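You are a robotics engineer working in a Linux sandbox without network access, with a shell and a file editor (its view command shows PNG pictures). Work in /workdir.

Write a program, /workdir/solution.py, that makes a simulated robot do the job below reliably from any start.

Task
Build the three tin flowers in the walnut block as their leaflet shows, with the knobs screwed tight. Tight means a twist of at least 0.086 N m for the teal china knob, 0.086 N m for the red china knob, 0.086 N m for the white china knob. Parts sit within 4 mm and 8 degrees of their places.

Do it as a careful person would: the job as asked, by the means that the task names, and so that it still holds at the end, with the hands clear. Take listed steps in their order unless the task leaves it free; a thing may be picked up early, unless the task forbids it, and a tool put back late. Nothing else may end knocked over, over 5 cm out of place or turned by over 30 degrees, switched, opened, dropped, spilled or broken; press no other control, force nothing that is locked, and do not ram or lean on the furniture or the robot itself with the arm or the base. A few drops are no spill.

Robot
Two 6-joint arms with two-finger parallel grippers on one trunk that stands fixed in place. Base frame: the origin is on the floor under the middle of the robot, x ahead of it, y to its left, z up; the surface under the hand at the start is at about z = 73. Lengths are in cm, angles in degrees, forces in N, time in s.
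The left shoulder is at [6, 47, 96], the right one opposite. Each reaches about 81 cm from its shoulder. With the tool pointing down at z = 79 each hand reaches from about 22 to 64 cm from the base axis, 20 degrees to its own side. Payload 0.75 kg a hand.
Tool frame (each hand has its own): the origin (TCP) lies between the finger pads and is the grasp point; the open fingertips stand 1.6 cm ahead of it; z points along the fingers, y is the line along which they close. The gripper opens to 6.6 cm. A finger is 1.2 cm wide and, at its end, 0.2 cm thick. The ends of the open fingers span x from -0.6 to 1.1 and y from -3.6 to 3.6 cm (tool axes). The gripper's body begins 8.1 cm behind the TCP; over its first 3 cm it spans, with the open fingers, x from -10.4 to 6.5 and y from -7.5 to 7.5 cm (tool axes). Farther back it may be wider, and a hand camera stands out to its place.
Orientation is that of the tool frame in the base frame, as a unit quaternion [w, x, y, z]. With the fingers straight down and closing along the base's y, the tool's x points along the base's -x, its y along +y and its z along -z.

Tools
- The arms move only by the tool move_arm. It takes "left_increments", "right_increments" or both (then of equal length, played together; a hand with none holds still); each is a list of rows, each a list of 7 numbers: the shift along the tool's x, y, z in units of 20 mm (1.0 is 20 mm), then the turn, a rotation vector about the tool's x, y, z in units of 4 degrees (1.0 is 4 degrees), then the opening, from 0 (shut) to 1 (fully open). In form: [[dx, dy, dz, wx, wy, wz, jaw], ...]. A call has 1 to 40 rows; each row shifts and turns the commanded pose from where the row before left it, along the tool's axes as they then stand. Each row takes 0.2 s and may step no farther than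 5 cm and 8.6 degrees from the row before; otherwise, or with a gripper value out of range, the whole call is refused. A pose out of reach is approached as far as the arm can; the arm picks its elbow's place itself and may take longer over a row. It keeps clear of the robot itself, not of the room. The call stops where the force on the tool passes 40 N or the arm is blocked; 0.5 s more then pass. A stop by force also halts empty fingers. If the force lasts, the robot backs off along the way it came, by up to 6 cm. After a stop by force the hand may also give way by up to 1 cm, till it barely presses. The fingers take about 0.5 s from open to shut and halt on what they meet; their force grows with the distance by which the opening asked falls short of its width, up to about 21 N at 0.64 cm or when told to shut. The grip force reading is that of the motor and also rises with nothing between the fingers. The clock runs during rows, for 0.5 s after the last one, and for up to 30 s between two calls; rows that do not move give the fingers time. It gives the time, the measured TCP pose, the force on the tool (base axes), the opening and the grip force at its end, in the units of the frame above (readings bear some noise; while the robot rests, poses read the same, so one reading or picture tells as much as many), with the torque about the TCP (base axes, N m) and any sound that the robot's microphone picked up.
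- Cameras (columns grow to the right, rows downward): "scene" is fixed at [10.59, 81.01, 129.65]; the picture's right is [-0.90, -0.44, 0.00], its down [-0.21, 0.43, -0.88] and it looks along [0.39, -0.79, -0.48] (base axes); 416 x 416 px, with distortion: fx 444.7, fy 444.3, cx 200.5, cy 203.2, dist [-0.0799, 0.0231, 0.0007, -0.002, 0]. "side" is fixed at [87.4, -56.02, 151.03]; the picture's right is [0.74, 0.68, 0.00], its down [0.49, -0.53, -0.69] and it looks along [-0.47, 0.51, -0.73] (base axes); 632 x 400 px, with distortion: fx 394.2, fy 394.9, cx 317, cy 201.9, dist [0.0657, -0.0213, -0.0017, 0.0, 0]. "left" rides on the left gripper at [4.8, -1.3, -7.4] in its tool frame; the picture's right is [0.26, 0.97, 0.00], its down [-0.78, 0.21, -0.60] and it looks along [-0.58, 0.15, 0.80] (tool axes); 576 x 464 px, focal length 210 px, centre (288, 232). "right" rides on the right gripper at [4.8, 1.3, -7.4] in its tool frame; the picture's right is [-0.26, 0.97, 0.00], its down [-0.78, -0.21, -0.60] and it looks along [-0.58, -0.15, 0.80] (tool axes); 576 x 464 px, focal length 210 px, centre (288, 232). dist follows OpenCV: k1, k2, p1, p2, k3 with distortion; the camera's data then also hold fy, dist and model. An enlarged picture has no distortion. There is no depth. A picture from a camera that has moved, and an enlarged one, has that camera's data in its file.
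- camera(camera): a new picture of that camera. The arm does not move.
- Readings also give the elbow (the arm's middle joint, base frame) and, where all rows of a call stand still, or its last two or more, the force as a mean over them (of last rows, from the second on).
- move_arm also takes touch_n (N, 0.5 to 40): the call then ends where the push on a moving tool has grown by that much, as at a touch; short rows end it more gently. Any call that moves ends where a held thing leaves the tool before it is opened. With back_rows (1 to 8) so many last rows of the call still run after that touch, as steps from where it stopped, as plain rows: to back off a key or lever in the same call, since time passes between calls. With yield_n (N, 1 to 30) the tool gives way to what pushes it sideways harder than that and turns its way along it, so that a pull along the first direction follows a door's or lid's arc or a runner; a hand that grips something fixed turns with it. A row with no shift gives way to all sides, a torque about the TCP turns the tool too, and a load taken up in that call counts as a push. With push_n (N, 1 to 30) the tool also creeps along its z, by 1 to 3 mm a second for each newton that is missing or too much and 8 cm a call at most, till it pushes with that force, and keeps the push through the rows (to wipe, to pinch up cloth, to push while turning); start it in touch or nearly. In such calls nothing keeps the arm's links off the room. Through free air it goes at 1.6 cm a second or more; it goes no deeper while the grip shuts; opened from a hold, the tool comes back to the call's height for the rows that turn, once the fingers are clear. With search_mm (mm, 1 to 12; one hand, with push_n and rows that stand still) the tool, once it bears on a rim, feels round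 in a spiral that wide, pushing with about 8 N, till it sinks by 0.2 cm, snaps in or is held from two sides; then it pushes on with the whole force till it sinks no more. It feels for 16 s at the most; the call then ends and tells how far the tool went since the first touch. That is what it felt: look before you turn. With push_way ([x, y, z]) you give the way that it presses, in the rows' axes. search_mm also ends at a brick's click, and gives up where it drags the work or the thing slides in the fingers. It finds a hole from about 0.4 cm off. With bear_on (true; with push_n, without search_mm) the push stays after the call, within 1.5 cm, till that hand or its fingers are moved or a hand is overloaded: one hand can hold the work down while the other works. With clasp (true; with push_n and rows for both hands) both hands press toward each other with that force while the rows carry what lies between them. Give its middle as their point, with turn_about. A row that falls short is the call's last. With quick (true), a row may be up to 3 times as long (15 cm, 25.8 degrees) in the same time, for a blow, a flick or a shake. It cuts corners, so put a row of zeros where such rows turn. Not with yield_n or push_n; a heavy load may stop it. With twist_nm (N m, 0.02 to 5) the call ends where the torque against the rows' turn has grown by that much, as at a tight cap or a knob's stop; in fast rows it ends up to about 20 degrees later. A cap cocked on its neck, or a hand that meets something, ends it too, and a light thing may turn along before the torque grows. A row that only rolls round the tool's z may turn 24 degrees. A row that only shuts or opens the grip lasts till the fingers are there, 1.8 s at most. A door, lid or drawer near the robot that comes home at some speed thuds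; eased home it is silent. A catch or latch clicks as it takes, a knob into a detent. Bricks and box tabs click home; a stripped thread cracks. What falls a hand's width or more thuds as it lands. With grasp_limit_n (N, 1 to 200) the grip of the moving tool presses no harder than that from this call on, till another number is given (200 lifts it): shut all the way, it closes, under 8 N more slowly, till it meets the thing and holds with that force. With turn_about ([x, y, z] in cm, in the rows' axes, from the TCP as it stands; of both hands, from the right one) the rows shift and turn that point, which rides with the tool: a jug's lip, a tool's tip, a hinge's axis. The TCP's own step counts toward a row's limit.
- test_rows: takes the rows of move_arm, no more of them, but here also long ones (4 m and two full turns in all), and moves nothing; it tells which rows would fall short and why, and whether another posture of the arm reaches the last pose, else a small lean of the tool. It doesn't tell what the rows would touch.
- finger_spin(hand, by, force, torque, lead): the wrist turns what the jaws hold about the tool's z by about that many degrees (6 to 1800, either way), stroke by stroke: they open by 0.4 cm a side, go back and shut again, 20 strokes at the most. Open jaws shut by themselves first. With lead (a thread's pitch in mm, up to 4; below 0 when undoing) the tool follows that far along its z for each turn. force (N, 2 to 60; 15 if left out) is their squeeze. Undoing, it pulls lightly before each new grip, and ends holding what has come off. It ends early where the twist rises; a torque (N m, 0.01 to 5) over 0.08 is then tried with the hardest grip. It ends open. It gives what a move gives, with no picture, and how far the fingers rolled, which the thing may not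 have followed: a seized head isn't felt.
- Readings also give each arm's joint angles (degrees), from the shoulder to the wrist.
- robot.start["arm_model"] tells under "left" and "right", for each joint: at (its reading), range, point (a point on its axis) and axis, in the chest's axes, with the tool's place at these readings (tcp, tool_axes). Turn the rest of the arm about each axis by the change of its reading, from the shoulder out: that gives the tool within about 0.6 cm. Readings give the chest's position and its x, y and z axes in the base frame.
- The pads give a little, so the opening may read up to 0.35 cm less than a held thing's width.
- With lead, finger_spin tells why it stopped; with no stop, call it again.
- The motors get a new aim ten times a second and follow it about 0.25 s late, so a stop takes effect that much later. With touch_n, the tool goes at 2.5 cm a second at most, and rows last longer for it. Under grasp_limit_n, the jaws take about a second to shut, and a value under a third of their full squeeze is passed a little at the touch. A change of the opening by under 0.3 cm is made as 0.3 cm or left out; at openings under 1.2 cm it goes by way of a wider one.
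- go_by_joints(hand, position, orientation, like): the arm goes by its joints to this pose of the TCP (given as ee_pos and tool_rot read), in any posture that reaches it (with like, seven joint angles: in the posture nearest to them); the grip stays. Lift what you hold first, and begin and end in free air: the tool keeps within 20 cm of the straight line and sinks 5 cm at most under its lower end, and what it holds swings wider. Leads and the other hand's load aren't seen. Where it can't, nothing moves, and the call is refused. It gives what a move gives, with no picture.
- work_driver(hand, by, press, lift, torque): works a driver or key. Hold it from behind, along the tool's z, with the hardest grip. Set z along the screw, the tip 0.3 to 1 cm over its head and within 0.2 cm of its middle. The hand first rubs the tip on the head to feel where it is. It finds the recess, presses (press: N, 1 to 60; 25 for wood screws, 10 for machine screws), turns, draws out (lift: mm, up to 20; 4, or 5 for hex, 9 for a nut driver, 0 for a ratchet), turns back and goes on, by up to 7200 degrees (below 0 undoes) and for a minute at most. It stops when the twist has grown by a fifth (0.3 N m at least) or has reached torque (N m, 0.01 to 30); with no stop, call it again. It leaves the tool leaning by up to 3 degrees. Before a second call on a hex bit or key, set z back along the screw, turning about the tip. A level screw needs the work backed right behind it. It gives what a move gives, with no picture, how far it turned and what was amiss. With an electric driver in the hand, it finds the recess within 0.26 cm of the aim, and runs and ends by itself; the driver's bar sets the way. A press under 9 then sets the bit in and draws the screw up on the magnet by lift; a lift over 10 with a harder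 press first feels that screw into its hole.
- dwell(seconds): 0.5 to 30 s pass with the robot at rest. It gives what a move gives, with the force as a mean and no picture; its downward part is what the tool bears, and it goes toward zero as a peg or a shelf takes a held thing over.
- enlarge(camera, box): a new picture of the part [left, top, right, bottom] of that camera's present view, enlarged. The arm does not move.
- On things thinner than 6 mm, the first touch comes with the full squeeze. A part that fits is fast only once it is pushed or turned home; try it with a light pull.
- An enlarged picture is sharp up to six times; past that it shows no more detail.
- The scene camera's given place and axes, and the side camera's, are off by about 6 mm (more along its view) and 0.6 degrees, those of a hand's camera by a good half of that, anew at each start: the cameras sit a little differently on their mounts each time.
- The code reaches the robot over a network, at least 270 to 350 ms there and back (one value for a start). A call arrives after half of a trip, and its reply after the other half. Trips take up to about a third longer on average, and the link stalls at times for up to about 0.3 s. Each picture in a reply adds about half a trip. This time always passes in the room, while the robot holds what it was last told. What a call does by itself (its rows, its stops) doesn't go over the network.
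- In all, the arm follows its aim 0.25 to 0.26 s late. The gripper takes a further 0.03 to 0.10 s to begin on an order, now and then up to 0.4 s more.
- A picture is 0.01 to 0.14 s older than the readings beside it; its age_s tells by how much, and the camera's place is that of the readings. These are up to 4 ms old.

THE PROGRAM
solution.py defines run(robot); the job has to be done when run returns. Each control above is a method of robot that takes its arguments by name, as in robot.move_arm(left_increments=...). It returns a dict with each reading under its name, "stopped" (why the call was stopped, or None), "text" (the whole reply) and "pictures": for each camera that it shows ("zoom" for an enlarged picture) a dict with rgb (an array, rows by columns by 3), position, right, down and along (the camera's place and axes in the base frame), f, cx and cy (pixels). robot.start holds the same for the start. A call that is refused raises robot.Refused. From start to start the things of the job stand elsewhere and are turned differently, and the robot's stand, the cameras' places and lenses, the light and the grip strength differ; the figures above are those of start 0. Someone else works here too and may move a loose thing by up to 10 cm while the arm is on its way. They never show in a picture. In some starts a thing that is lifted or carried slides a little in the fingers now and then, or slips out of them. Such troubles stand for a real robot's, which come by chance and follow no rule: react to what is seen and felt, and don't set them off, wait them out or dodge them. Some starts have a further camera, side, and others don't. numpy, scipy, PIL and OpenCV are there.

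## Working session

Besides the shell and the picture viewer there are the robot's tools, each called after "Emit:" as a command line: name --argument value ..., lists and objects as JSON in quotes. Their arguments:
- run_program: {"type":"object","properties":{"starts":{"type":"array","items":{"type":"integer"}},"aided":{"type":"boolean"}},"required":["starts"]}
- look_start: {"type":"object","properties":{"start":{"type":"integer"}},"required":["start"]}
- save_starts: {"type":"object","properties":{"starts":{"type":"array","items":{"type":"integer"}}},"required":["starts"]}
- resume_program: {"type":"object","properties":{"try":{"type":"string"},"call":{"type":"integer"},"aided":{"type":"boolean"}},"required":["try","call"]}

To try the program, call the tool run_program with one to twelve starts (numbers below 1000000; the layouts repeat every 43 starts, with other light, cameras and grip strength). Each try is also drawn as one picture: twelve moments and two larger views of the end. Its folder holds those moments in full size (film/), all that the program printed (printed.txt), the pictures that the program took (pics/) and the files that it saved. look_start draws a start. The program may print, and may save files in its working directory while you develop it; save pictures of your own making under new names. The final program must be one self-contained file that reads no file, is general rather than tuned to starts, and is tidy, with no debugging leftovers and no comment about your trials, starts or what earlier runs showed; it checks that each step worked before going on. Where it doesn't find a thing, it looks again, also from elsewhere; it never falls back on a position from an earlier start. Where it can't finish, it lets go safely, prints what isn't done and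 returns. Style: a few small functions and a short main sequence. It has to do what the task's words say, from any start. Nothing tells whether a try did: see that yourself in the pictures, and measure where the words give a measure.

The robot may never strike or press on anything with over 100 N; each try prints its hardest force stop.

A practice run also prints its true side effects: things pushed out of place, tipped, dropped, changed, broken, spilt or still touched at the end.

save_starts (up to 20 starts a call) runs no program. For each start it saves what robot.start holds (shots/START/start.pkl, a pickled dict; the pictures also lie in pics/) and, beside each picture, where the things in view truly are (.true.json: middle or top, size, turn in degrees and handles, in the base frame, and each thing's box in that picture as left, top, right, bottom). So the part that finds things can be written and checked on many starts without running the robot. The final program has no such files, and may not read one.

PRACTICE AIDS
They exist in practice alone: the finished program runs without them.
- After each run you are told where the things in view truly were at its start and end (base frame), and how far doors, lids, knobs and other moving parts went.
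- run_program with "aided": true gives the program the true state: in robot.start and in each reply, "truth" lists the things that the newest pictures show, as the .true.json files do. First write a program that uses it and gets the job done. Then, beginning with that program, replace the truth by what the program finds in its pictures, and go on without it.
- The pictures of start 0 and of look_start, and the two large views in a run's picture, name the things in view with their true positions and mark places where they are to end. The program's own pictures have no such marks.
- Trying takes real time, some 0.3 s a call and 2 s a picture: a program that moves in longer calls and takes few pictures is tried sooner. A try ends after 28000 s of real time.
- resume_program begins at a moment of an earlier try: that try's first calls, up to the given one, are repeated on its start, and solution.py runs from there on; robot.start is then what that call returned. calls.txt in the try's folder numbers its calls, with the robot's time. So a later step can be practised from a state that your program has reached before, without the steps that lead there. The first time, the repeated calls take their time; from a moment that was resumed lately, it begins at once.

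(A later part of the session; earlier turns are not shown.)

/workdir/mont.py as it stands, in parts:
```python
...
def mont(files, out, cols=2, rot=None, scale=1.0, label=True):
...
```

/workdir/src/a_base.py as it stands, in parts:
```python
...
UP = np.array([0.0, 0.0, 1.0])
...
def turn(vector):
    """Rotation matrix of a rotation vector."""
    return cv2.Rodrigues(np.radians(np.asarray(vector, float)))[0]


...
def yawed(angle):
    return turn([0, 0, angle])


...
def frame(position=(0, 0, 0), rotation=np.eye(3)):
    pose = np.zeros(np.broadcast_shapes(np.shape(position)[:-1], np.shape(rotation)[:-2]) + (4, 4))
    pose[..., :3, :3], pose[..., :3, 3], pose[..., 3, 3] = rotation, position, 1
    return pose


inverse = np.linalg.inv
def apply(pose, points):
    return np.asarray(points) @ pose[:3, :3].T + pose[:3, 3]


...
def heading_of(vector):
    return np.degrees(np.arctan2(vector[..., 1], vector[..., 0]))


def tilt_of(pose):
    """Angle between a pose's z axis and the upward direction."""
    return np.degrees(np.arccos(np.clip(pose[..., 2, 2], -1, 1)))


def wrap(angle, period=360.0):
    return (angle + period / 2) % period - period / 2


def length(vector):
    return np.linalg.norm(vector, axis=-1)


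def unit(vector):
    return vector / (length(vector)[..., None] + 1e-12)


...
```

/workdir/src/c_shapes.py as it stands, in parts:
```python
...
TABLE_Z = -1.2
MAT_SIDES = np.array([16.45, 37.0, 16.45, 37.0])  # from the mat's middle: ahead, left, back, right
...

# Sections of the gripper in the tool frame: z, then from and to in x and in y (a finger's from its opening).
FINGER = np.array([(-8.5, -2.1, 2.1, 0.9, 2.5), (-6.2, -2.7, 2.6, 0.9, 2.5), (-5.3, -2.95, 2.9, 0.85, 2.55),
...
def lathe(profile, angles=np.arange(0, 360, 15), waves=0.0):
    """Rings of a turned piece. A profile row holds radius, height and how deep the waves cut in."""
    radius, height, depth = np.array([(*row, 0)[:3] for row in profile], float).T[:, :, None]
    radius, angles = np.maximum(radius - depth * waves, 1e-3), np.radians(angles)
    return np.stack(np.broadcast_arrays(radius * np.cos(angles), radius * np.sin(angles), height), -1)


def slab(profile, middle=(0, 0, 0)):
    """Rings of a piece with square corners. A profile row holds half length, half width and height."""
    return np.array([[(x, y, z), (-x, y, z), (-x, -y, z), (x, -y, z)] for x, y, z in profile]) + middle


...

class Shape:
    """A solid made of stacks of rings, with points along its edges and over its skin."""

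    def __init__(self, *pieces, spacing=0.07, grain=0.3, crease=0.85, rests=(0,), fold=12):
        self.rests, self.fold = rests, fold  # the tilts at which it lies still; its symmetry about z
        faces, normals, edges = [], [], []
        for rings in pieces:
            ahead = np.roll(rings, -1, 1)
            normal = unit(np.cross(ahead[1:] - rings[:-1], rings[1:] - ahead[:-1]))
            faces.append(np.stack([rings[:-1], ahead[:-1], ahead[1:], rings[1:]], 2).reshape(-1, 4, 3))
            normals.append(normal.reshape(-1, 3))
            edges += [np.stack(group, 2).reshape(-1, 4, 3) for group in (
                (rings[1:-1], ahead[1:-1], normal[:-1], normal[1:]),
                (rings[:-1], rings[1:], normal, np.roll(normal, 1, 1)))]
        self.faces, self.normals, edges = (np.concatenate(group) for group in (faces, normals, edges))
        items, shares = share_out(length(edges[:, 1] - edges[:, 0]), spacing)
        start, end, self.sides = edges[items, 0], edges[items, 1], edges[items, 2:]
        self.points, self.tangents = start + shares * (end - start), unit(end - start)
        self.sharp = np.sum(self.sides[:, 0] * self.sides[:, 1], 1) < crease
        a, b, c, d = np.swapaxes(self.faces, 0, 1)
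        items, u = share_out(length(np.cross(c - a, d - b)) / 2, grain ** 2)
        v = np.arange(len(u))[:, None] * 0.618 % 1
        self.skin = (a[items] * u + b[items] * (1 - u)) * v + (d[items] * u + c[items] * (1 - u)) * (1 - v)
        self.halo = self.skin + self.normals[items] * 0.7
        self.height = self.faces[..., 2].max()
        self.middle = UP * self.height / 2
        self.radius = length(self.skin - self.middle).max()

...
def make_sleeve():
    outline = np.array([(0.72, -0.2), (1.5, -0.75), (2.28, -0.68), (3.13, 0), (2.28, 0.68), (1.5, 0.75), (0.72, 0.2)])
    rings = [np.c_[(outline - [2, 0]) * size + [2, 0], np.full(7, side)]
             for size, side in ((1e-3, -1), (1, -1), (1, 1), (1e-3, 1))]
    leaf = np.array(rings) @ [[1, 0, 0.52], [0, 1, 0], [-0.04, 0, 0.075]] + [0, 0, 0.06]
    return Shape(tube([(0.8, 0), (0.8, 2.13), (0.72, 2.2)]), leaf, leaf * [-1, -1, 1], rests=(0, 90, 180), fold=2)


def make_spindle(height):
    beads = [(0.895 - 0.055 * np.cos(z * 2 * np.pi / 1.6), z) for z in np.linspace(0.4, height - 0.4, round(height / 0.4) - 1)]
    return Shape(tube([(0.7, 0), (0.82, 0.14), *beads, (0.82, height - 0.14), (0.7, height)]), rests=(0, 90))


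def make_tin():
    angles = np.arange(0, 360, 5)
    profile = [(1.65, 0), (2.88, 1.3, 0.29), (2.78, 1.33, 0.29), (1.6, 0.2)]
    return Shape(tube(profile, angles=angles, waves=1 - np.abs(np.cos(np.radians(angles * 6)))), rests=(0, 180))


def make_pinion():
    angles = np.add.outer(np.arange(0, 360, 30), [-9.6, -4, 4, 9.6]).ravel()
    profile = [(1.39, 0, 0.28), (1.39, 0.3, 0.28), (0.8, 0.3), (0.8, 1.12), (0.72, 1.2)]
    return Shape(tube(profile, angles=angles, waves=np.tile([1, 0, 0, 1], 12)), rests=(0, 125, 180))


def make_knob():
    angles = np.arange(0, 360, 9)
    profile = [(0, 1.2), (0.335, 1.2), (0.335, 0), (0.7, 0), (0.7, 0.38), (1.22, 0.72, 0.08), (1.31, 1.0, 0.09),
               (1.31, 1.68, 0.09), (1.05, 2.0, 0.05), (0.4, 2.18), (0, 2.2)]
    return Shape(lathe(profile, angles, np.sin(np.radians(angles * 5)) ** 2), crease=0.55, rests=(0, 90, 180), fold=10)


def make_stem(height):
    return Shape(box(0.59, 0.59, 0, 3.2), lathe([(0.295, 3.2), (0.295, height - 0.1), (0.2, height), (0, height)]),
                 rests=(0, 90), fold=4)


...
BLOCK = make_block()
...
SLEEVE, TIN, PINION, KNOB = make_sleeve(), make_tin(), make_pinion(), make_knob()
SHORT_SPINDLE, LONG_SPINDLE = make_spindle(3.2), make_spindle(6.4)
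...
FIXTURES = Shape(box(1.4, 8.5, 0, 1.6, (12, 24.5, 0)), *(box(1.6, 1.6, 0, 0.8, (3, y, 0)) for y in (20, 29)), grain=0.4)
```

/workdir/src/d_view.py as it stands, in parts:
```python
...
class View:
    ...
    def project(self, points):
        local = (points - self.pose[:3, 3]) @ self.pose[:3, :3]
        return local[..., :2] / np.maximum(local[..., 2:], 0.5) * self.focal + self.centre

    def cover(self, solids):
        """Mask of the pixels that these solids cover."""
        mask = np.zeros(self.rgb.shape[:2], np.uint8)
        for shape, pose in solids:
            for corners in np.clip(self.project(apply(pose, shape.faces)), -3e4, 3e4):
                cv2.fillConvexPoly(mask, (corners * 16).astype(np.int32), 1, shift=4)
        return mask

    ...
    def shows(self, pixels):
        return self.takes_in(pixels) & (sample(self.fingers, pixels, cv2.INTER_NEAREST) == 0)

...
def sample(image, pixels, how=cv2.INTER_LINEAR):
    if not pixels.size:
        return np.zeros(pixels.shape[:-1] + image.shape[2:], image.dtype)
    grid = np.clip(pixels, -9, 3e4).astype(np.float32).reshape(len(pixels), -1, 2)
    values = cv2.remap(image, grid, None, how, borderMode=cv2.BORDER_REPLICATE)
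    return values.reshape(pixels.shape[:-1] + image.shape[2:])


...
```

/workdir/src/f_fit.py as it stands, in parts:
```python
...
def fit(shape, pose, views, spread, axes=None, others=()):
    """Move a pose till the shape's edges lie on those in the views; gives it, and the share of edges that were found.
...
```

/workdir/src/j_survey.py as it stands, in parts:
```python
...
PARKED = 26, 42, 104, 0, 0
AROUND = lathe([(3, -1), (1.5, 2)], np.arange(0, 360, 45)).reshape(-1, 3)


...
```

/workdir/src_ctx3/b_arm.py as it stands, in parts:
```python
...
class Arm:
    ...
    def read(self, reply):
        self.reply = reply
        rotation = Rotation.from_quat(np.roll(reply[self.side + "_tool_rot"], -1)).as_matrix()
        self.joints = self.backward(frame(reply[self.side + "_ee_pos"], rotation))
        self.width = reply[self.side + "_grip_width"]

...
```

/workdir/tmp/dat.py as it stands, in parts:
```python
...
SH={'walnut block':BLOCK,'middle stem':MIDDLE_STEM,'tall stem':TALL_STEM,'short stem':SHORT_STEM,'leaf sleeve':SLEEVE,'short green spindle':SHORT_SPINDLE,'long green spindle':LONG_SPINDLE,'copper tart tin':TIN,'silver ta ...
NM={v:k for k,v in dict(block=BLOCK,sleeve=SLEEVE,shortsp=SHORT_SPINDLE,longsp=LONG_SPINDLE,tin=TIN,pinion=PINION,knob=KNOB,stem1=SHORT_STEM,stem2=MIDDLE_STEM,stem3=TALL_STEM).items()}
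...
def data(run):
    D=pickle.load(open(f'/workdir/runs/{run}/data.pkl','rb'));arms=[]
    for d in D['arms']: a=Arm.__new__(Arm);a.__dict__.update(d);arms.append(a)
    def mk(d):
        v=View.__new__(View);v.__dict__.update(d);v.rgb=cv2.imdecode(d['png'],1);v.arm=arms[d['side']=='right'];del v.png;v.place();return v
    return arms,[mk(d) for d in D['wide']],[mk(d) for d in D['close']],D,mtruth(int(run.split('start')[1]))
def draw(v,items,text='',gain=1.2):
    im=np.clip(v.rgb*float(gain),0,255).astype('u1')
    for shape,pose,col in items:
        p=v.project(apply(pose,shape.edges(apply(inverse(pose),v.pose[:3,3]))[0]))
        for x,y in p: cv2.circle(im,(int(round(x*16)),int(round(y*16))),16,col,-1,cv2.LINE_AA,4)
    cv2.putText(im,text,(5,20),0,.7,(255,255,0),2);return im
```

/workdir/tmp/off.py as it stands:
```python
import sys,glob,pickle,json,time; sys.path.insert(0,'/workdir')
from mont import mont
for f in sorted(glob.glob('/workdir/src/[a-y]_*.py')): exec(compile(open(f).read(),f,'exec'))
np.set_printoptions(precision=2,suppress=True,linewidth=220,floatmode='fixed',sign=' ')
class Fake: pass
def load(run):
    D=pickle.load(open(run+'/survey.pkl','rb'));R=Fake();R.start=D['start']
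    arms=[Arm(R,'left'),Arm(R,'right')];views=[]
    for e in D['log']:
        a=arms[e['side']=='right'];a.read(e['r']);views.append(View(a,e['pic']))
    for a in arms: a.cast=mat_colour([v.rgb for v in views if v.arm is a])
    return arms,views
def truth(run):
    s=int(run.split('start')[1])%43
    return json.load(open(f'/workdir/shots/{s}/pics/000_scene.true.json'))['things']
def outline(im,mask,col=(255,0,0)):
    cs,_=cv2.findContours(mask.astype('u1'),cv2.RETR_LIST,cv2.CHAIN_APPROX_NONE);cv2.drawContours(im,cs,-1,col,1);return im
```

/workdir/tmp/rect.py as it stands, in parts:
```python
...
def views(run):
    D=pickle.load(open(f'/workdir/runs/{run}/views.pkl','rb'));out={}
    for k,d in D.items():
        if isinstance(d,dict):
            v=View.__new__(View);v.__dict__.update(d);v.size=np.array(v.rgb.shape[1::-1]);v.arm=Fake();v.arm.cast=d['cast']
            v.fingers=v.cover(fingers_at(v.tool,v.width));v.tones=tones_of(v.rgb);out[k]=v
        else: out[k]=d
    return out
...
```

View /workdir/tmp/a.png

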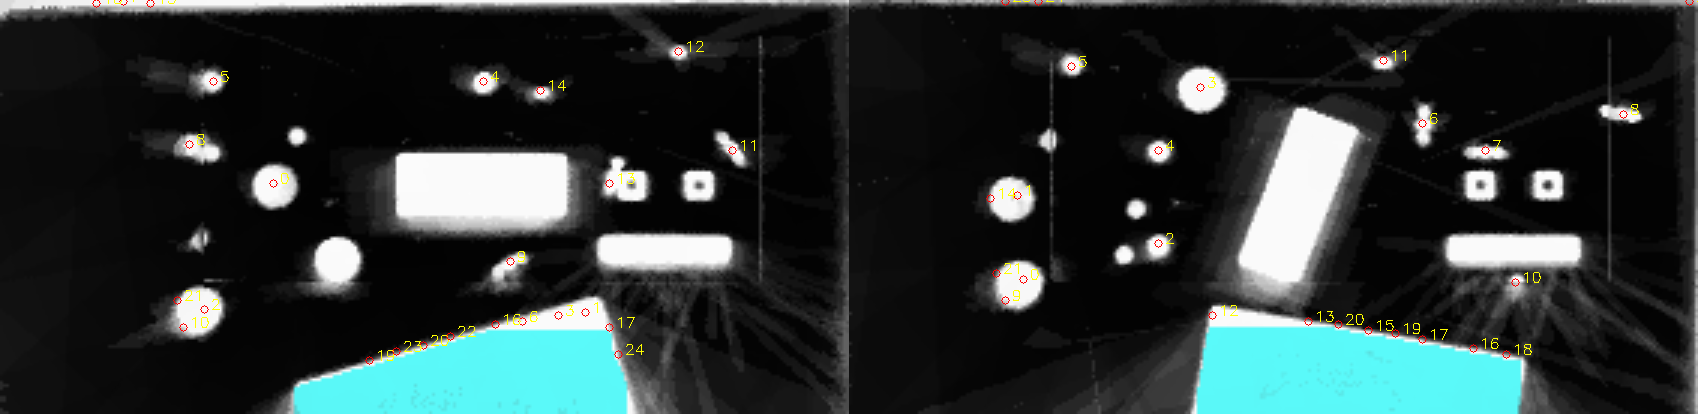

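View /workdir/tmp/b.png

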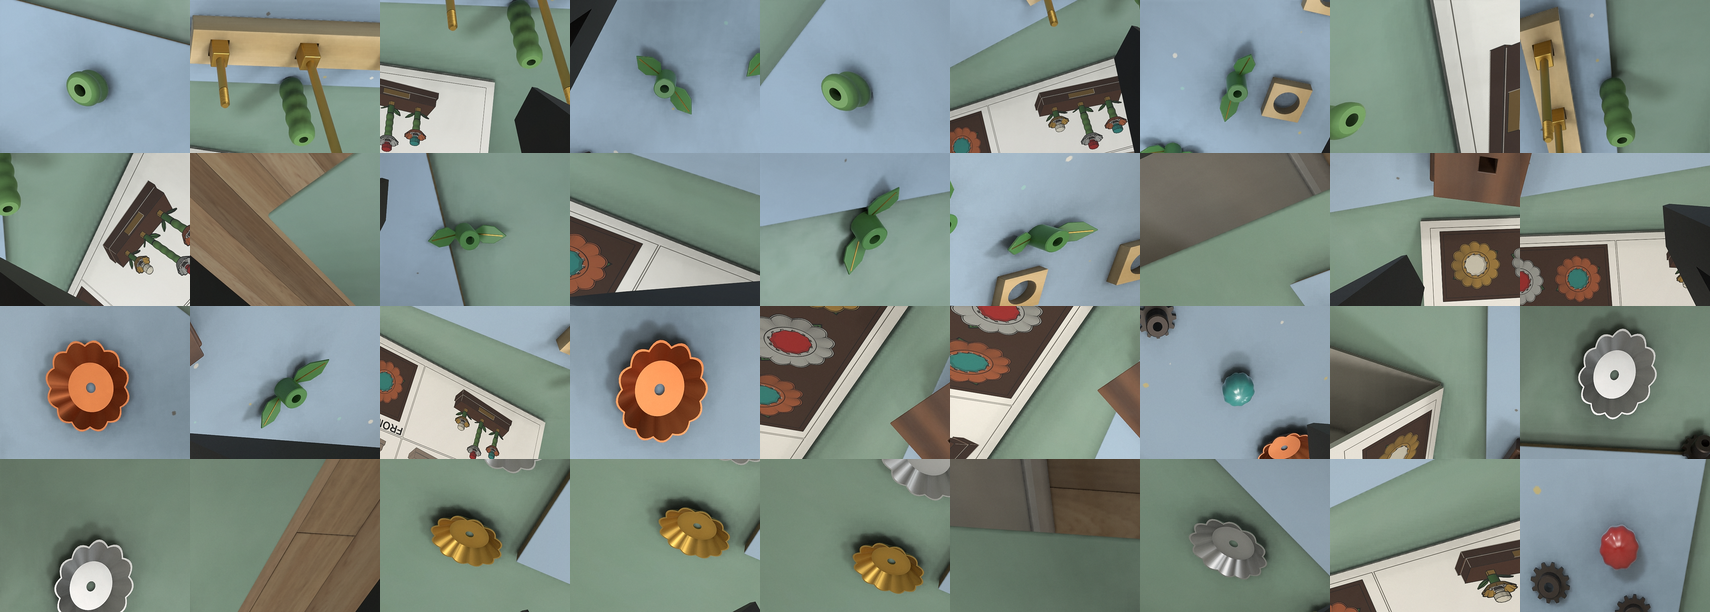

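```bash
cd /workdir && cat > src/g_find.py <<'E'


# ---------------------------------------------------------------- finding things

CELL = 0.4


def grid(*axes):
    return np.stack(np.meshgrid(*axes, indexing="ij"), -1)


GROUND = grid(np.arange(-19.8, 36, CELL), np.arange(-60, 48, CELL), [0])[:, :, 0]


def floor(points):
    """The height of the mat or the table under these points."""
    return np.where((np.abs(points[..., 0]) < MAT_SIDES[0]) & (np.abs(points[..., 1]) < MAT_SIDES[1]), 0, TABLE_Z)


def skin_of(solids):
    return np.concatenate([apply(pose, shape.skin) for shape, pose in solids])


def room(spots, solids):
    """How far these spots are from the nearest of these solids, seen from above (20 at most)."""
    return cKDTree(skin_of(solids)[:, :2]).query(spots[..., :2], distance_upper_bound=20)[0].clip(0, 20)


def evidence(views, paint, points):
    """How far the views agree that these points are inside a thing of this paint (1) or in free air (-1)."""
    total, weight = np.zeros(points.shape[:-1]), np.full(points.shape[:-1], 2.0)
    outline = grid(*np.c_[points.reshape(-1, 3).min(0), points.reshape(-1, 3).max(0)]).reshape(-1, 3)
    for view in views:
        corners = view.project(outline)
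        if np.all(corners.max(0) > 0) and np.all(corners.min(0) < view.size):
            column, row = np.moveaxis(np.clip(view.project(points) + 1.5, 0, view.size + 1).astype(int), -1, 0)
            votes = np.pad(view.votes(paint), 1)[row, column] * view.focal / length(points - view.pose[:3, 3])
            total, weight = total + votes, weight + np.abs(votes)
    return total / weight


def look_up(volume, corner, points):
    cells = np.clip(np.round((points - corner) / CELL).astype(int), 0, np.array(volume.shape) - 1)
    return volume[cells[..., 0], cells[..., 1], cells[..., 2]]


def find_leaflet(views):
    """The pose of the leaflet's stand, from the patch of table that it hides beyond the mat."""
    hidden = evidence(views, "any", GROUND[:, :, None] + UP * TABLE_Z)
    inside = np.array([(0.6, y, 0) for y in range(-20, 21)] + [(x, y, 0) for x in range(1, 6) for y in (-20.3, 20.3)])
    outside = np.where(inside[:, :1] < 1, inside * [-1, 1, 1], inside * [1, 1.08, 1])
    spots, best = grid(np.arange(17, 33, CELL), np.arange(-15, 15, CELL), [TABLE_Z]).reshape(-1, 1, 3), []
    for rotation in map(yawed, range(-30, 31)):
        inner, outer = (look_up(hidden, GROUND[0, 0], spots + points @ rotation.T).mean(1) for points in (inside, outside))
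        best.append((np.max(inner - outer), frame(spots[np.argmax(inner - outer), 0], rotation)))
    return max(best, key=lambda trial: trial[0])[1]


def painted(views, paint, spots):
    """The evidence of a paint just over these spots of the ground."""
    return np.max([evidence(views, paint, spots + UP * (floor(spots)[..., None] + z)) for z in (0.3, 0.9, 1.5)], 0)


def peaks(views, paint, region):
    """Where in a region of the ground things of this paint seem to lie."""
    strength, found = ndimage.gaussian_filter(painted(views, paint, GROUND).clip(0) * region, 0.7 / CELL), []
    while strength.max() > 0.2 and len(found) < 20:
        spot = GROUND.reshape(-1, 3)[strength.argmax()]
        found.append(spot + UP * (floor(spot) + 1))
        strength[length(GROUND - spot) < 4] = 0
    return found


def best_views(views, points, count=3):
    """Views that show these points large, and from different sides."""
    rays = np.array([points.mean(0) - view.pose[:3, 3] for view in views])
    merits = np.array([view.shows(view.project(points)).mean() ** 3 * view.focal for view in views]) / length(rays)
    merits, chosen = merits * np.clip(-unit(rays)[:, 2] * 4 - 1.8, 0.1, 1), []
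    while len(chosen) < count and merits.max() > 0.3:
        chosen.append(views[merits.argmax()])
        merits = merits * np.clip(length(unit(rays) - unit(rays[merits.argmax()])) / 0.7, 0, 1)
    return chosen


def guesses(shape, tilt, volume, corner, spots):
    """For each of these spots, the pose at this tilt in which a shape fills the volume of evidence best, and how well."""
    chosen = np.linspace(0, len(shape.skin) - 1, 90).astype(int)
    poses, scores = frame(spots), np.full(len(spots), -9.0)
    for heading in np.arange(0, 360 if tilt % 180 else 360 / shape.fold, min(15, 35 / shape.radius)):
        for spin in (0, 45, 90, 135) if shape.fold == 2 and tilt % 180 else (0,):
            rotation = yawed(heading) @ turn([0, tilt, 0]) @ yawed(spin)
            skin, halo = ((points[chosen] - shape.middle) @ rotation.T for points in (shape.skin, shape.halo))
            under = floor(spots[:, None] + skin)
            middles = spots + UP * (under - skin[:, 2]).max(1)[:, None]
            inner, outer = (look_up(volume, corner, middles[:, None] + points) for points in (skin, halo))
            score = inner.mean(1) - 0.4 * outer.clip(0).mean(1)
            better = (score > scores) & ((tilt in shape.rests) | (np.ptp(under, axis=1) > 0))
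            poses[better], scores[better] = frame(middles[better] - rotation @ shape.middle, rotation), score[better]
    return poses, scores


def appraise(views, paint, shape, pose, others):
    """Fit a guess; gives the area of its paint that it explains, the share of its edges that were found, and its pose."""
    angle = min(8, 20 / shape.radius)
    spread = [0.15, 0.15, 0.02, 0.3, 0.3, angle] if abs(pose[2, 2]) > 0.999 else [0.15, 0.15, 0.12, angle, angle, angle]
    pose, share = fit(shape, pose, views, spread, others=others)
    pose, share = max((pose, share), fit(shape, pose, views, spread, others=others), key=lambda result: result[1])
    areas = []
    for view in views:
        ray = apply(inverse(view.pose) @ pose, shape.middle)
        covered = view.cover([(shape, pose)]) > view.cover(others)
        areas.append(np.sum(view.votes(paint) * covered) * ray[2] ** 3 / length(ray) / view.focal ** 2)
    return np.mean(areas), share, pose


def locate(views, paint, shapes, spots, others):
    """Explain what the views show of a paint at these spots of the ground by these shapes, the clearest first."""
    spots, found, shapes = spots[painted(views, paint, spots) > 0.15], [], list(shapes)
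    if not len(spots):
        return found
    reach = max(shape.radius for shape in shapes) + 1
    corner, far = spots.min(0) - [reach, reach, 1.4], spots.max(0) + [reach, reach, 7.4]
    volume = evidence(views, paint, grid(*map(np.arange, corner, far, [CELL] * 3)))
    tables = [(shape, *guesses(shape, tilt, volume, corner, spots)) for shape in dict.fromkeys(shapes)
              for tilt in shape.rests + ((15, 38) if shape.height < 4 and shape is not BLOCK else ())]
    for _ in range(len(shapes) + 3):
        top = np.max([scores for shape, _, scores in tables if shape in shapes], 0)
        if top.max() < 0.1:
            break
        near = np.flatnonzero(length(spots - spots[top.argmax()]) < 2.2)
        seen_in = best_views(views, spots[top.argmax()] + AROUND)
        beside = [solid for solid in others + found if room(spots[top.argmax()], [solid]) < 8]
        trials = [(*appraise(seen_in, paint, shape, poses[near[scores[near].argmax()]], beside), shape, scores[near].max())
                  for shape, poses, scores in tables if seen_in and shape in shapes and scores[near].max() > top.max() - 0.3]
        area, share, pose, shape, _ = max(trials, key=lambda trial: trial[0] * trial[1], default=(0, 0, None, None, 0))
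        locate.log.append((paint, top.max(), trials))
        if area > 0 and share > 0.3:
            found.append((shape, pose))
            shapes.remove(shape)
            near = room(spots, found) < 0.6
        for _, _, scores in tables:
            scores[near] = -9
        if not shapes:
            break
    return found
locate.log = []
E
python3 - <<'E'
p='/workdir/src/j_survey.py';s=open(p).read()
l='AROUND = lathe([(3, -1), (1.5, 2)], np.arange(0, 360, 45)).reshape(-1, 3)\n'
s=s.replace(l,'');open(p,'w').write(s)
p='/workdir/src/g_find.py';s=open(p).read()
s=s.replace('[0])[:, :, 0]\n','[0])[:, :, 0]\n'+l,1);open(p,'w').write(s)
p='/workdir/src/c_shapes.py';s=open(p).read()
s+='''LEAFLET = Shape(np.concatenate([slab([(1e-3, 1e-3, 0), (11, 21, 0)], (11, 0, 0)), slab([(0.2, 21, 26.5)], (15, 0, 0))]),
                grain=0.8)
'''
open(p,'w').write(s)
E
cat > tmp/s6.py <<'E'
from dat import *
for st in sys.argv[2:]:
    run=f'{sys.argv[1]}_start{st}';arms,W,C,D,T=data(run);t0=time.process_time();views=W+C
    LF=find_leaflet(W);solids=[];out=[];locate.log.clear();fixed=[(FIXTURES,np.eye(4)),(LEAFLET,LF)];qs=[]
    for paint,shapes in (('walnut',[BLOCK]),('green',[SLEEVE]*3+[SHORT_SPINDLE,LONG_SPINDLE]),('copper',[TIN]),('brass',[TIN]),('silver',[TIN]),('red',[KNOB]),('teal',[KNOB]),('white',[KNOB]),('dark',[PINION]*3)):
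        spots=GROUND[room(GROUND,fixed+solids)>.7]
        n=len(locate.log);F=locate(W if paint=='walnut' else views,paint,shapes,spots,solids);solids+=F
        for s,P in F:
            c=apply(P,s.middle);ts=[t for t in T if SH[t['name']] is s and (paint in t['name'] or paint in('green','dark','walnut'))];t=min(ts,key=lambda t:length(t['c']-c),default=None)
            tr=[tr for pa,top,tr in locate.log[n:] if any(x[2] is P for x in tr)][0];tr=sorted(tr,key=lambda x:-x[0]*x[1])
            rivals=[x for x in tr if x[3] is not s or x[2][:3,2]@P[:3,2]<.95];qs.append(f'{paint[:2]}{tr[0][1]*100:.0f}/{(rivals[0][0]*rivals[0][1]/tr[0][0]/tr[0][1] if rivals else 0)*100:.0f}')
            if t is None: bad=tilt_of(P)>5;e=0;t=dict(tilt='?')
            else: e=length(t['c']-c);dy=wrap(heading_of(P[:3,0])-t['y'],180) if s.fold==2 and t['tilt']<10 else 0;bad=e>.65 or abs(tilt_of(P)-t['tilt'])>6 or abs(dy)>6
            if bad: out.append(f"*{paint} {c.round(1)} e{e:.1f} true tilt {t['tilt']}: "+', '.join(f'{NM[x[3]]} a{x[0]:.1f} q{x[1]:.2f} s{x[4]:.2f} t{tilt_of(x[2]):.0f}' for x in tr[:3]))
        if len(F)<len(shapes): out.append(f'*MISSING {paint}')
    print(st,f'{time.process_time()-t0:.0f}s',LF[:2,3],round(heading_of(LF[:3,0])),*qs,*['\n    '+o for o in out],flush=True)
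E
cd tmp; export OMP_NUM_THREADS=1 OPENBLAS_NUM_THREADS=1; (python3 s6.py 022 0 1 4 6 7 > o1.txt 2>&1 &  python3 s6.py 022 8 9 12 15 20 > o2.txt 2>&1; wait); cat o1.txt o2.txt
```

```text
Traceback (most recent call last):
  File "/workdir/tmp/s6.py", line 7, in <module>
    n=len(locate.log);F=locate(W if paint=='walnut' else views,paint,shapes,spots,solids);solids+=F
                        ~~~~~~^^^^^^^^^^^^^^^^^^^^^^^^^^^^^^^^^^^^^^^^^^^^^^^^^^^^^^^^^^^
  File "/workdir/src/g_find.py", line 133, in locate
    beside = [solid for solid in others + found if room(spots[top.argmax()], [solid]) < 8]
                                                   ~~~~^^^^^^^^^^^^^^^^^^^^^^^^^^^^^^
  File "/workdir/src/g_find.py", line 27, in room
    return cKDTree(skin_of(solids)[:, :2]).query(spots[..., :2], distance_upper_bound=20)[0].clip(0, 20)
           ^^^^^^^^^^^^^^^^^^^^^^^^^^^^^^^^^^^^^^^^^^^^^^^^^^^^^^^^^^^^^^^^^^^^^^^^^^^^^^^^^^^^^^
AttributeError: 'float' object has no attribute 'clip'
Traceback (most recent call last):
  File "/workdir/tmp/s6.py", line 7, in <module>
    n=len(locate.log);F=locate(W if paint=='walnut' else views,paint,shapes,spots,solids);solids+=F
                        ~~~~~~^^^^^^^^^^^^^^^^^^^^^^^^^^^^^^^^^^^^^^^^^^^^^^^^^^^^^^^^^^^
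  File "/workdir/src/g_find.py", line 133, in locate
    beside = [solid for solid in others + found if room(spots[top.argmax()], [solid]) < 8]
                                                   ~~~~^^^^^^^^^^^^^^^^^^^^^^^^^^^^^^
  File "/workdir/src/g_find.py", line 27, in room
    return cKDTree(skin_of(solids)[:, :2]).query(spots[..., :2], distance_upper_bound=20)[0].clip(0, 20)
           ^^^^^^^^^^^^^^^^^^^^^^^^^^^^^^^^^^^^^^^^^^^^^^^^^^^^^^^^^^^^^^^^^^^^^^^^^^^^^^^^^^^^^^
AttributeError: 'float' object has no attribute 'clip'
```

```bash
cd /workdir && sed -i 's/    return cKDTree(skin_of(solids)\[:, :2\]).query(spots\[..., :2\], distance_upper_bound=20)\[0\].clip(0, 20)/    return np.minimum(cKDTree(skin_of(solids)[:, :2]).query(spots[..., :2], distance_upper_bound=20)[0], 20)/' src/g_find.py; cd tmp; export OMP_NUM_THREADS=1 OPENBLAS_NUM_THREADS=1; (python3 s6.py 022 0 1 4 6 7 > o1.txt 2>&1 &  python3 s6.py 022 8 9 12 15 20 > o2.txt 2>&1; wait); cat o1.txt o2.txt
```

```text
0 36s [21.80 -0.60] 6 wa60/0 gr65/36 gr76/20 gr69/45 gr72/45 gr67/59 co60/37 br67/24 si78/24 re59/86 te75/53 wh79/53 da63/26 da34/68 da38/37 
    *copper [  5.80 -33.80   0.60] e0.1 true tilt 0: tin a19.0 q0.60 s0.50 t6, tin a18.8 q0.59 s0.47 t0, tin a14.8 q0.28 s0.56 t180
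1 39s [ 19.80   5.40] 2 wa68/0 gr76/35 gr69/40 gr77/43 gr77/23 gr74/47 co78/18 br73/0 si77/21 re62/65 te70/72 wh77/70 da37/66 da44/44 da43/49
4 34s [19.00 -0.20] 2 wa73/0 gr67/45 gr70/37 gr65/55 gr79/16 gr66/58 co75/22 br82/25 si73/27 re60/84 te68/60 wh62/65 da65/37 da47/34 da37/76
6 42s [ 19.40   7.80] 0 wa76/0 gr81/33 gr79/17 gr75/45 gr72/53 gr74/46 co75/25 br83/22 re77/57 te75/51 wh75/57 da72/35 da71/19 da61/32 
    *MISSING silver
7 39s [ 22.20   2.60] -8 wa67/0 gr68/40 gr68/48 gr70/20 gr77/29 gr83/0 co63/42 br75/35 si66/35 re71/53 te70/58 wh70/77 da71/20 da68/32 da41/51
8 43s [24.60 -5.00] 16 wa65/0 gr67/38 gr62/32 gr70/42 gr81/31 gr75/47 co65/28 br71/38 si73/30 re70/63 te48/94 wh72/74 da67/38 da56/30 da54/33 
    *teal [ -1.90 -38.60  -0.10] e0.5 true tilt 90: knob a3.8 q0.48 s0.46 t0, knob a3.8 q0.46 s0.58 t82, knob a3.8 q0.46 s0.34 t5
9 35s [22.60 -1.80] -6 wa66/0 gr62/24 gr69/19 gr75/48 gr75/55 gr69/50 co56/48 br71/28 si74/27 re71/54 te77/54 wh78/53 da68/28 da35/66 da39/61
12 37s [ 22.60   3.40] -10 wa74/0 gr71/15 gr65/37 gr78/16 gr70/49 gr60/49 co82/25 br73/24 si74/39 re78/75 te78/62 wh84/67 da73/21 da73/24 da50/54
15 37s [22.20 -3.00] 8 wa71/0 gr84/34 gr71/32 gr74/19 gr72/39 gr67/46 co63/43 br75/23 si79/28 re71/55 te68/73 wh72/57 da65/26 da38/67 da37/74
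20 37s [ 23.40   5.00] -10 wa74/0 gr74/30 gr76/36 gr70/31 gr64/47 gr71/24 co73/28 br83/23 si81/23 re71/60 te64/73 wh70/65 da69/29 da64/30 da31/79 
    *dark [ -2.30 -37.60   0.30] e0.2 true tilt 46: pinion a2.0 q0.31 s0.38 t39, pinion a1.7 q0.30 s0.24 t18, pinion a1.8 q0.27 s0.38 t127
```

```bash
cd /workdir/tmp && cat > s9.py <<'E'
from dat import *
ims=[]
for st,paint,shape,c in((6,'silver',TIN,(-1.4,-38)),(8,'teal',KNOB,(-1.9,-38.6)),(0,'red',KNOB,(2.2,-41.1)),(0,'copper',TIN,(5.8,-33.8))):
    arms,W,C,D,T=data(f'022_start{st}');locate.log.clear();spots=GROUND[length(GROUND[...,:2]-c)<4]
    F=locate(W+C,paint,[shape],spots,[]);vs=best_views(W+C,np.r_[c,0]+AROUND)
    for pa,top,tr in locate.log: print(pa,top,[f'a{x[0]:.1f} q{x[1]:.2f} s{x[4]:.2f} t{tilt_of(x[2]):.0f}' for x in tr])
    tr=sorted(locate.log[0][2],key=lambda x:-x[0]*x[1]) if locate.log else []
    ims+=[draw(v,[(shape,x[2],col) for x,col in zip(tr,((255,0,255),(255,255,0)))][::-1])[60:400,100:480] for v in vs]
    ims.append(cv2.cvtColor(((vs[0].votes(paint)+1)*127).astype('u1'),cv2.COLOR_GRAY2RGB)[60:400,100:480])
mont(ims,'a.png',4)
E
rm -f a.png; python3 s9.py
```

```text
silver 0.4499002519746065 ['a9.1 q0.21 s0.23 t0', 'a10.1 q0.22 s0.21 t180', 'a10.3 q0.23 s0.37 t7', 'a11.5 q0.26 s0.45 t47']
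teal 0.5845179916367604 ['a3.8 q0.48 s0.46 t0', 'a3.8 q0.46 s0.58 t82', 'a3.5 q0.39 s0.47 t180', 'a3.8 q0.46 s0.34 t5', 'a3.6 q0.41 s0.37 t44']
red 0.5654589708820066 ['a4.0 q0.59 s0.49 t0', 'a4.0 q0.51 s0.57 t90', 'a3.9 q0.38 s0.48 t180']
copper 0.5642177340787573 ['a18.8 q0.59 s0.47 t0', 'a14.8 q0.28 s0.56 t180', 'a19.0 q0.60 s0.50 t6', 'a11.5 q0.29 s0.43 t36']
```

View /workdir/tmp/a.png

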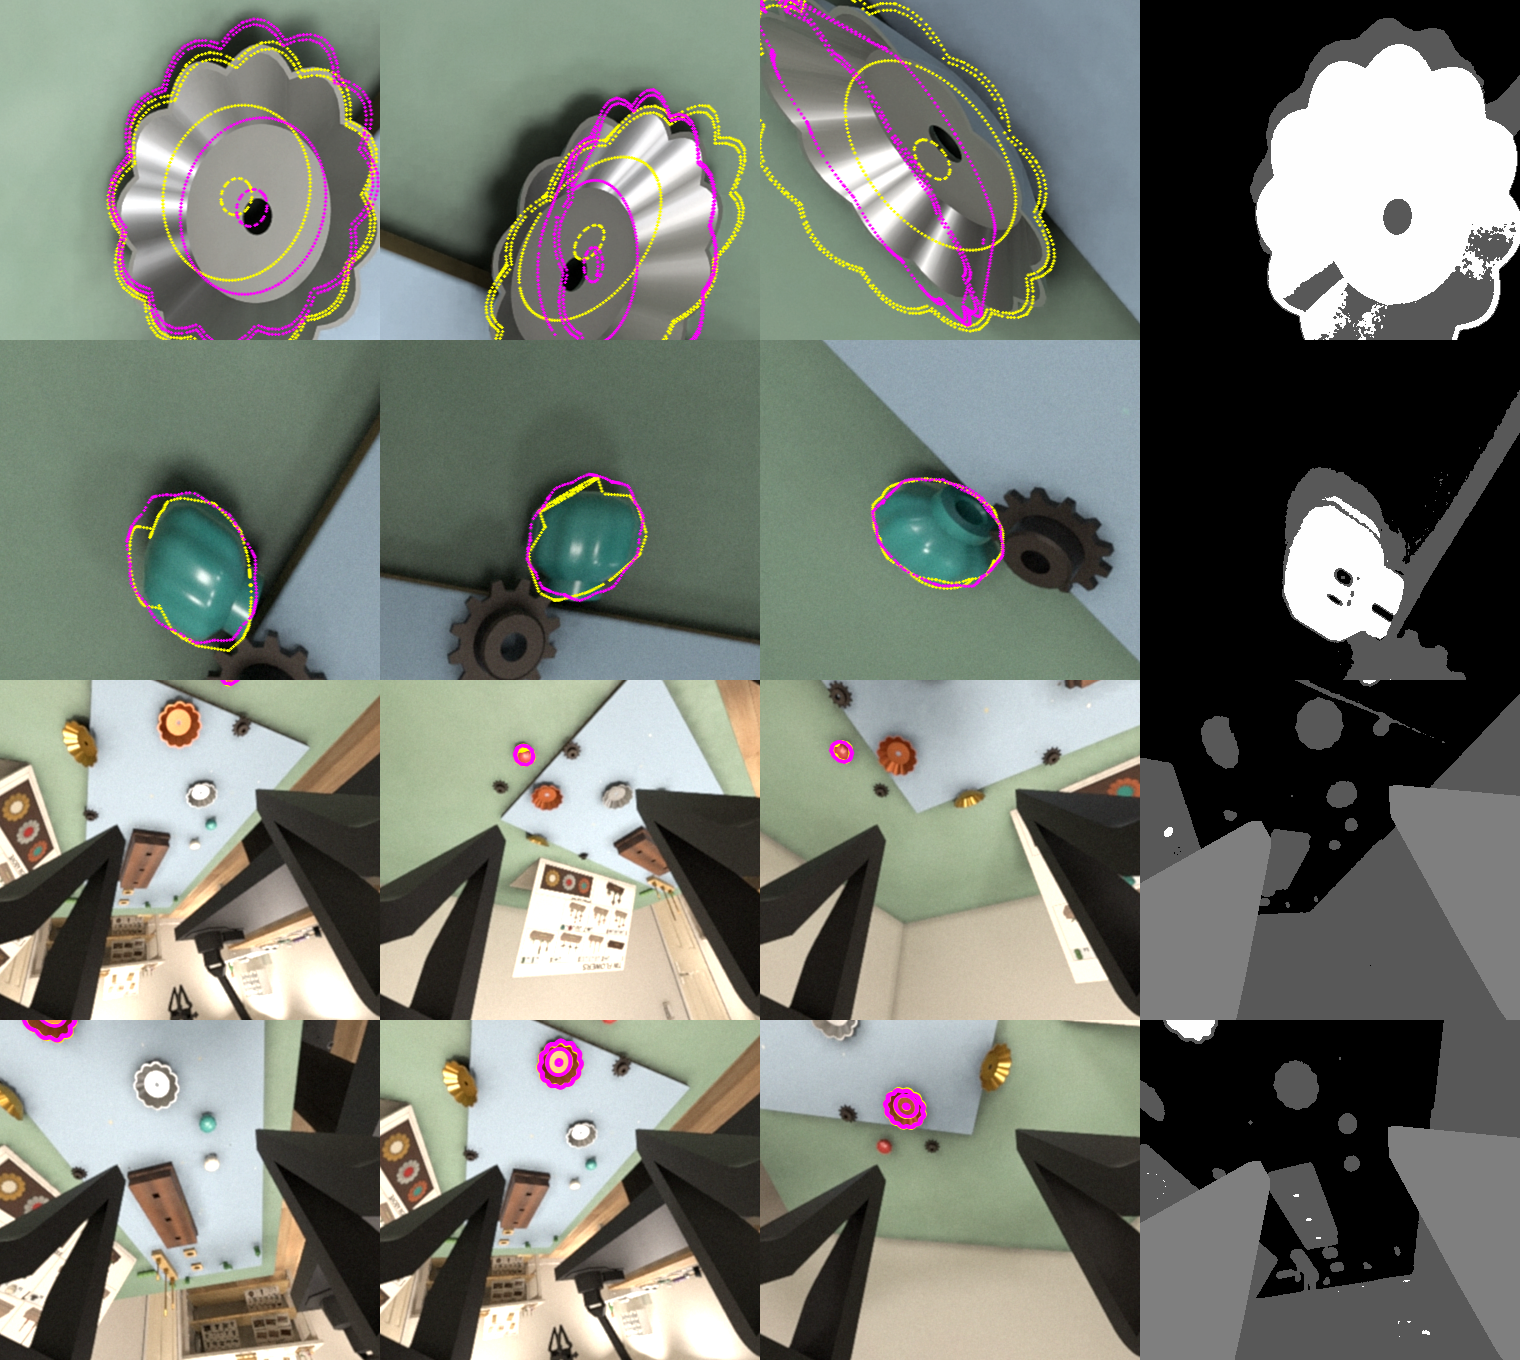

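```bash
cd /workdir && python3 - <<'E'
p='src/g_find.py';s=open(p).read()
a=s.index('def guesses')
s=s[:a]+'''def misfit_map(view, paint, spot, others):
    """For each pixel, how badly a point of a thing of this paint near this spot would lie there."""
    votes, pixel = view.votes(paint), length(spot - view.pose[:3, 3]) / view.focal
    misfit = 0
    for weight, mask in ((0.4, (votes > 0) > view.cover(others)), (0.6, votes > -1)):
        mask = cv2.morphologyEx(mask.astype(np.uint8), cv2.MORPH_CLOSE, np.ones((int(0.2 / pixel) | 1,) * 2))
        distance = cv2.distanceTransform(1 - mask, cv2.DIST_L2, 3) - cv2.distanceTransform(mask, cv2.DIST_L2, 3)
        misfit = misfit + weight * np.sqrt(np.clip(distance * pixel + 0.1, 0.03, 2))
    return misfit


def guess(shape, tilts, spots, views, maps):
    """The pose, on the ground near these spots and within these tilts, that keeps a shape inside its outlines best."""
    chance, count = np.random.default_rng(0), 1500
    trials = np.c_[chance.choice(spots[:, :2], count), chance.uniform([0, tilts[0], 0], [360, tilts[1], 360], (count, 3))]
    for size in np.geomspace(0.7, 0.04, 16):
        rotations = Rotation.from_euler("ZYZ", trials[:, 2:], degrees=True).as_matrix()
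        points = (shape.corners - shape.middle) @ np.swapaxes(rotations, 1, 2) + (trials[:, :3] * [1, 1, 0])[:, None]
        lifts = (floor(points) - points[..., 2]).max(1)
        points[..., 2] += lifts[:, None]
        best = np.argsort(sum(sample(misfit, view.project(points)).mean(1) for view, misfit in zip(views, maps)))[:20]
        pose = frame([*trials[best[0], :2], lifts[best[0]]], rotations[best[0]]) @ frame(-shape.middle)
        steps = size * np.r_[0.7, 0.7, np.full(3, 70 / shape.radius)]
        trials = np.r_[trials[best], np.repeat(trials[best], 10, 0) + steps * chance.standard_normal((200, 5))]
        trials[:, 3] = trials[:, 3].clip(*tilts)
    return pose


def explained(views, paint, shape, pose, others):
    """The area of its paint that a solid covers in the views, less that of the bare ground."""
    areas = []
    for view in views:
        ray = apply(inverse(view.pose) @ pose, shape.middle)
        covered = view.cover([(shape, pose)]) > view.cover(others)
        areas.append(np.sum(view.votes(paint) * covered) * ray[2] ** 3 / length(ray) / view.focal ** 2)
    return np.mean(areas)


def fit_lying(shape, pose, views, others, slack=0.15):
    """Fit a thing that lies on the ground, from more than one turn about its own axis."""
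    angle, flat = min(6, 20 / shape.radius), abs(pose[2, 2]) > 0.999
    spread = [slack, slack, *((0.02, 0.3, 0.3) if flat else (0.1, angle, angle)), angle]
    spins = (0, 180 / shape.fold) if shape.fold > 4 else (0,)
    fits = [fit(shape, pose @ frame(rotation=yawed(spin)), views, spread, others=others) for spin in spins]
    fits.append(fit(shape, max(fits, key=lambda result: result[1])[0], views, spread, others=others))
    return max(fits, key=lambda result: result[1])


def identify(views, paint, shapes, spots, spot, others):
    """Which of these shapes lies at a spot, and how; None if none does."""
    maps, trials = [misfit_map(view, paint, spot, others) for view in views], []
    for shape in dict.fromkeys(shapes):
        near = spots[length((spots - spot)[:, :2]) < shape.radius]
        for tilts in shape.rests:
            pose = guess(shape, tilts, near, views, maps)
            trials.append((explained(views, paint, shape, pose, others) * (0.93 if np.ptp(tilts) else 1), shape, pose))
    best, merit, log = None, 0, []
    for area, shape, pose in sorted(trials, key=lambda trial: -trial[0]):
        if area > max(merit / 0.8, 0.7 * max(trial[0] for trial in trials)):
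            pose, share = fit_lying(shape, pose, views, others)
            log.append((area, share, pose, shape))
            if area * share > merit and share > 0.3:
                best, merit = (shape, pose), area * share
    locate.log.append((paint, spot, log))
    return best


def locate(views, paint, shapes, region, others):
    """Explain what the views show of a paint, in a region of the ground, by these shapes."""
    strength = painted(views, paint, GROUND).clip(0) * region
    spots, found, shapes = GROUND[strength > 0.15], [], list(shapes)
    for _ in range(len(shapes) + 3):
        spot = peak(strength)
        if spot is None or not shapes:
            break
        seen_in = best_views(views, spot + AROUND)
        solid = seen_in and identify(seen_in, paint, shapes, spots, spot, [
            other for other in others + found if room(spot, [other]) < 8])
        if solid:
            found.append(solid)
            shapes.remove(solid[0])
        strength[room(GROUND, [solid]) < 0.7 if solid else length(GROUND - spot * [1, 1, 0]) < 2.5] = 0
    return found
locate.log = []
'''
a=s.index('def peaks');b=s.index('def best_views')
s=s[:a]+'''def peak(strength):
    """The spot where a map of the ground is strongest; None if it is weak everywhere."""
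    smooth = ndimage.gaussian_filter(strength, 0.7 / CELL) * (strength > 0.15)
    spot = GROUND.reshape(-1, 3)[smooth.argmax()]
    return spot + UP * (floor(spot) + 1) if smooth.max() > 0.15 else None


def peaks(strength):
    found = []
    while len(found) < 20 and (spot := peak(strength)) is not None:
        found.append(spot)
        strength = strength * (length(GROUND - spot) > 4)
    return found


'''+s[b:]
s=s.replace("distance_upper_bound=20)[0], 20)","distance_upper_bound=10)[0], 10)").replace("(20 at most)","(10 at most)")
open(p,'w').write(s)
p='src/c_shapes.py';s=open(p).read()
s=s.replace("        self.halo = self.skin + self.normals[items] * 0.7\n","        self.corners = spread_out(np.r_[self.faces[:, 0], self.skin], 130)\n")
s=s.replace('''class Shape:''','''def spread_out(points, count):
    """So many of these points, each as far as can be from those before."""
    chosen, distances = [], np.full(len(points), np.inf)
    for _ in range(count):
        chosen.append(points[distances.argmax()])
        distances = np.minimum(distances, length(points - chosen[-1]))
    return np.array(chosen)


class Shape:''')
s=s.replace("rests=(0,), fold=12","rests=(UPRIGHT,), fold=12").replace("rests=(0, 90, 180), fold=2","rests=(UPRIGHT, TIPPED, LYING, UPTURNED), fold=2").replace("rests=(0, 90))","rests=(UPRIGHT, LYING))").replace("rests=(0, 180)","rests=(UPRIGHT, TIPPED, UPTURNED)").replace("rests=(0, 125, 180)","rests=(UPRIGHT, TIPPED, (115, 150), UPTURNED)").replace("rests=(0, 90, 180), fold=10","rests=(UPRIGHT, TIPPED, LYING, UPTURNED), fold=10").replace("rests=(0, 90), fold=4","rests=(UPRIGHT, LYING), fold=4")
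s=s.replace("# Sections of the gripper","UPRIGHT, TIPPED, LYING, UPTURNED = (0, 0), (8, 55), (65, 115), (180, 180)  # ranges of tilt\n\n# Sections of the gripper")
open(p,'w').write(s)
p='tmp/s6.py';s=open(p).read()
s=s.replace("spots=GROUND[room(GROUND,fixed+solids)>.7]","spots=room(GROUND,fixed+solids)>.7").replace(" s{x[4]:.2f}","");open(p,'w').write(s)
E
cd tmp; export OMP_NUM_THREADS=1 OPENBLAS_NUM_THREADS=1; (python3 s6.py 022 0 1 4 6 7 > o1.txt 2>&1 &  python3 s6.py 022 8 9 12 15 20 > o2.txt 2>&1; wait); cat o1.txt o2.txt
```

```text
0 27s [21.80 -0.60] 6 wa60/0 gr66/0 gr76/0 gr69/0 gr72/0 gr67/60 co59/43 br67/0 si78/0 re62/79 te66/77 wh78/0 da62/0 da35/68 da38/0
1 26s [ 19.80   5.40] 2 wa67/0 gr69/0 gr74/0 gr77/0 gr74/0 gr78/0 co79/0 br74/0 si77/0 re62/77 te69/65 wh76/0 da44/53 da38/67 da45/55
4 26s [19.00 -0.20] 2 wa79/0 gr65/51 gr65/56 gr70/0 gr79/0 gr66/56 co80/0 br82/0 si74/0 re65/83 te68/73 wh62/79 da64/0 da47/0 da37/52
6 23s [ 19.40   7.80] 0 wa67/0 gr72/0 gr75/0 gr79/0 gr81/0 gr74/0 co75/0 br83/0 si71/0 re77/0 te74/0 wh75/0 da61/0 da72/0 da37/79 
    *dark [ 17.70 -24.50   0.10] e0.1 true tilt 31: pinion a2.9 q0.37 t53, pinion a2.9 q0.29 t180, pinion a2.5 q0.28 t121
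7 23s [ 22.20   2.60] -8 wa67/0 gr70/0 gr68/0 gr77/0 gr68/0 gr83/0 co62/41 br74/0 si65/0 re70/69 te71/0 wh72/68 da71/0 da67/0 da41/70
8 27s [24.60 -5.00] 16 wa61/0 gr62/0 gr80/0 gr75/0 gr68/0 gr70/0 co65/36 br71/0 si73/0 re69/64 te64/78 wh73/0 da63/0 da56/0 da55/43
9 26s [22.60 -1.80] -6 wa68/0 gr63/0 gr76/0 gr69/0 gr75/0 gr69/0 co56/50 br70/0 si75/0 re70/67 te78/0 wh79/0 da39/54 da34/58 da68/0
12 24s [ 22.60   3.40] -10 wa75/0 gr71/0 gr65/0 gr78/0 gr71/0 gr60/50 co83/0 br74/0 si74/0 re78/0 te78/0 wh84/0 da72/0 da73/0 da51/54
15 24s [22.20 -3.00] 8 wa71/0 gr69/0 gr72/0 gr68/0 gr84/0 gr74/0 co63/43 br76/0 si72/0 re70/68 te69/63 wh71/66 da73/0 da38/58 da37/70
20 24s [ 23.40   5.00] -10 wa69/0 gr70/0 gr73/0 gr64/48 gr71/0 gr76/0 co73/0 br83/0 si82/0 re71/52 te63/70 wh70/61 da64/0 da63/0 da40/66
```

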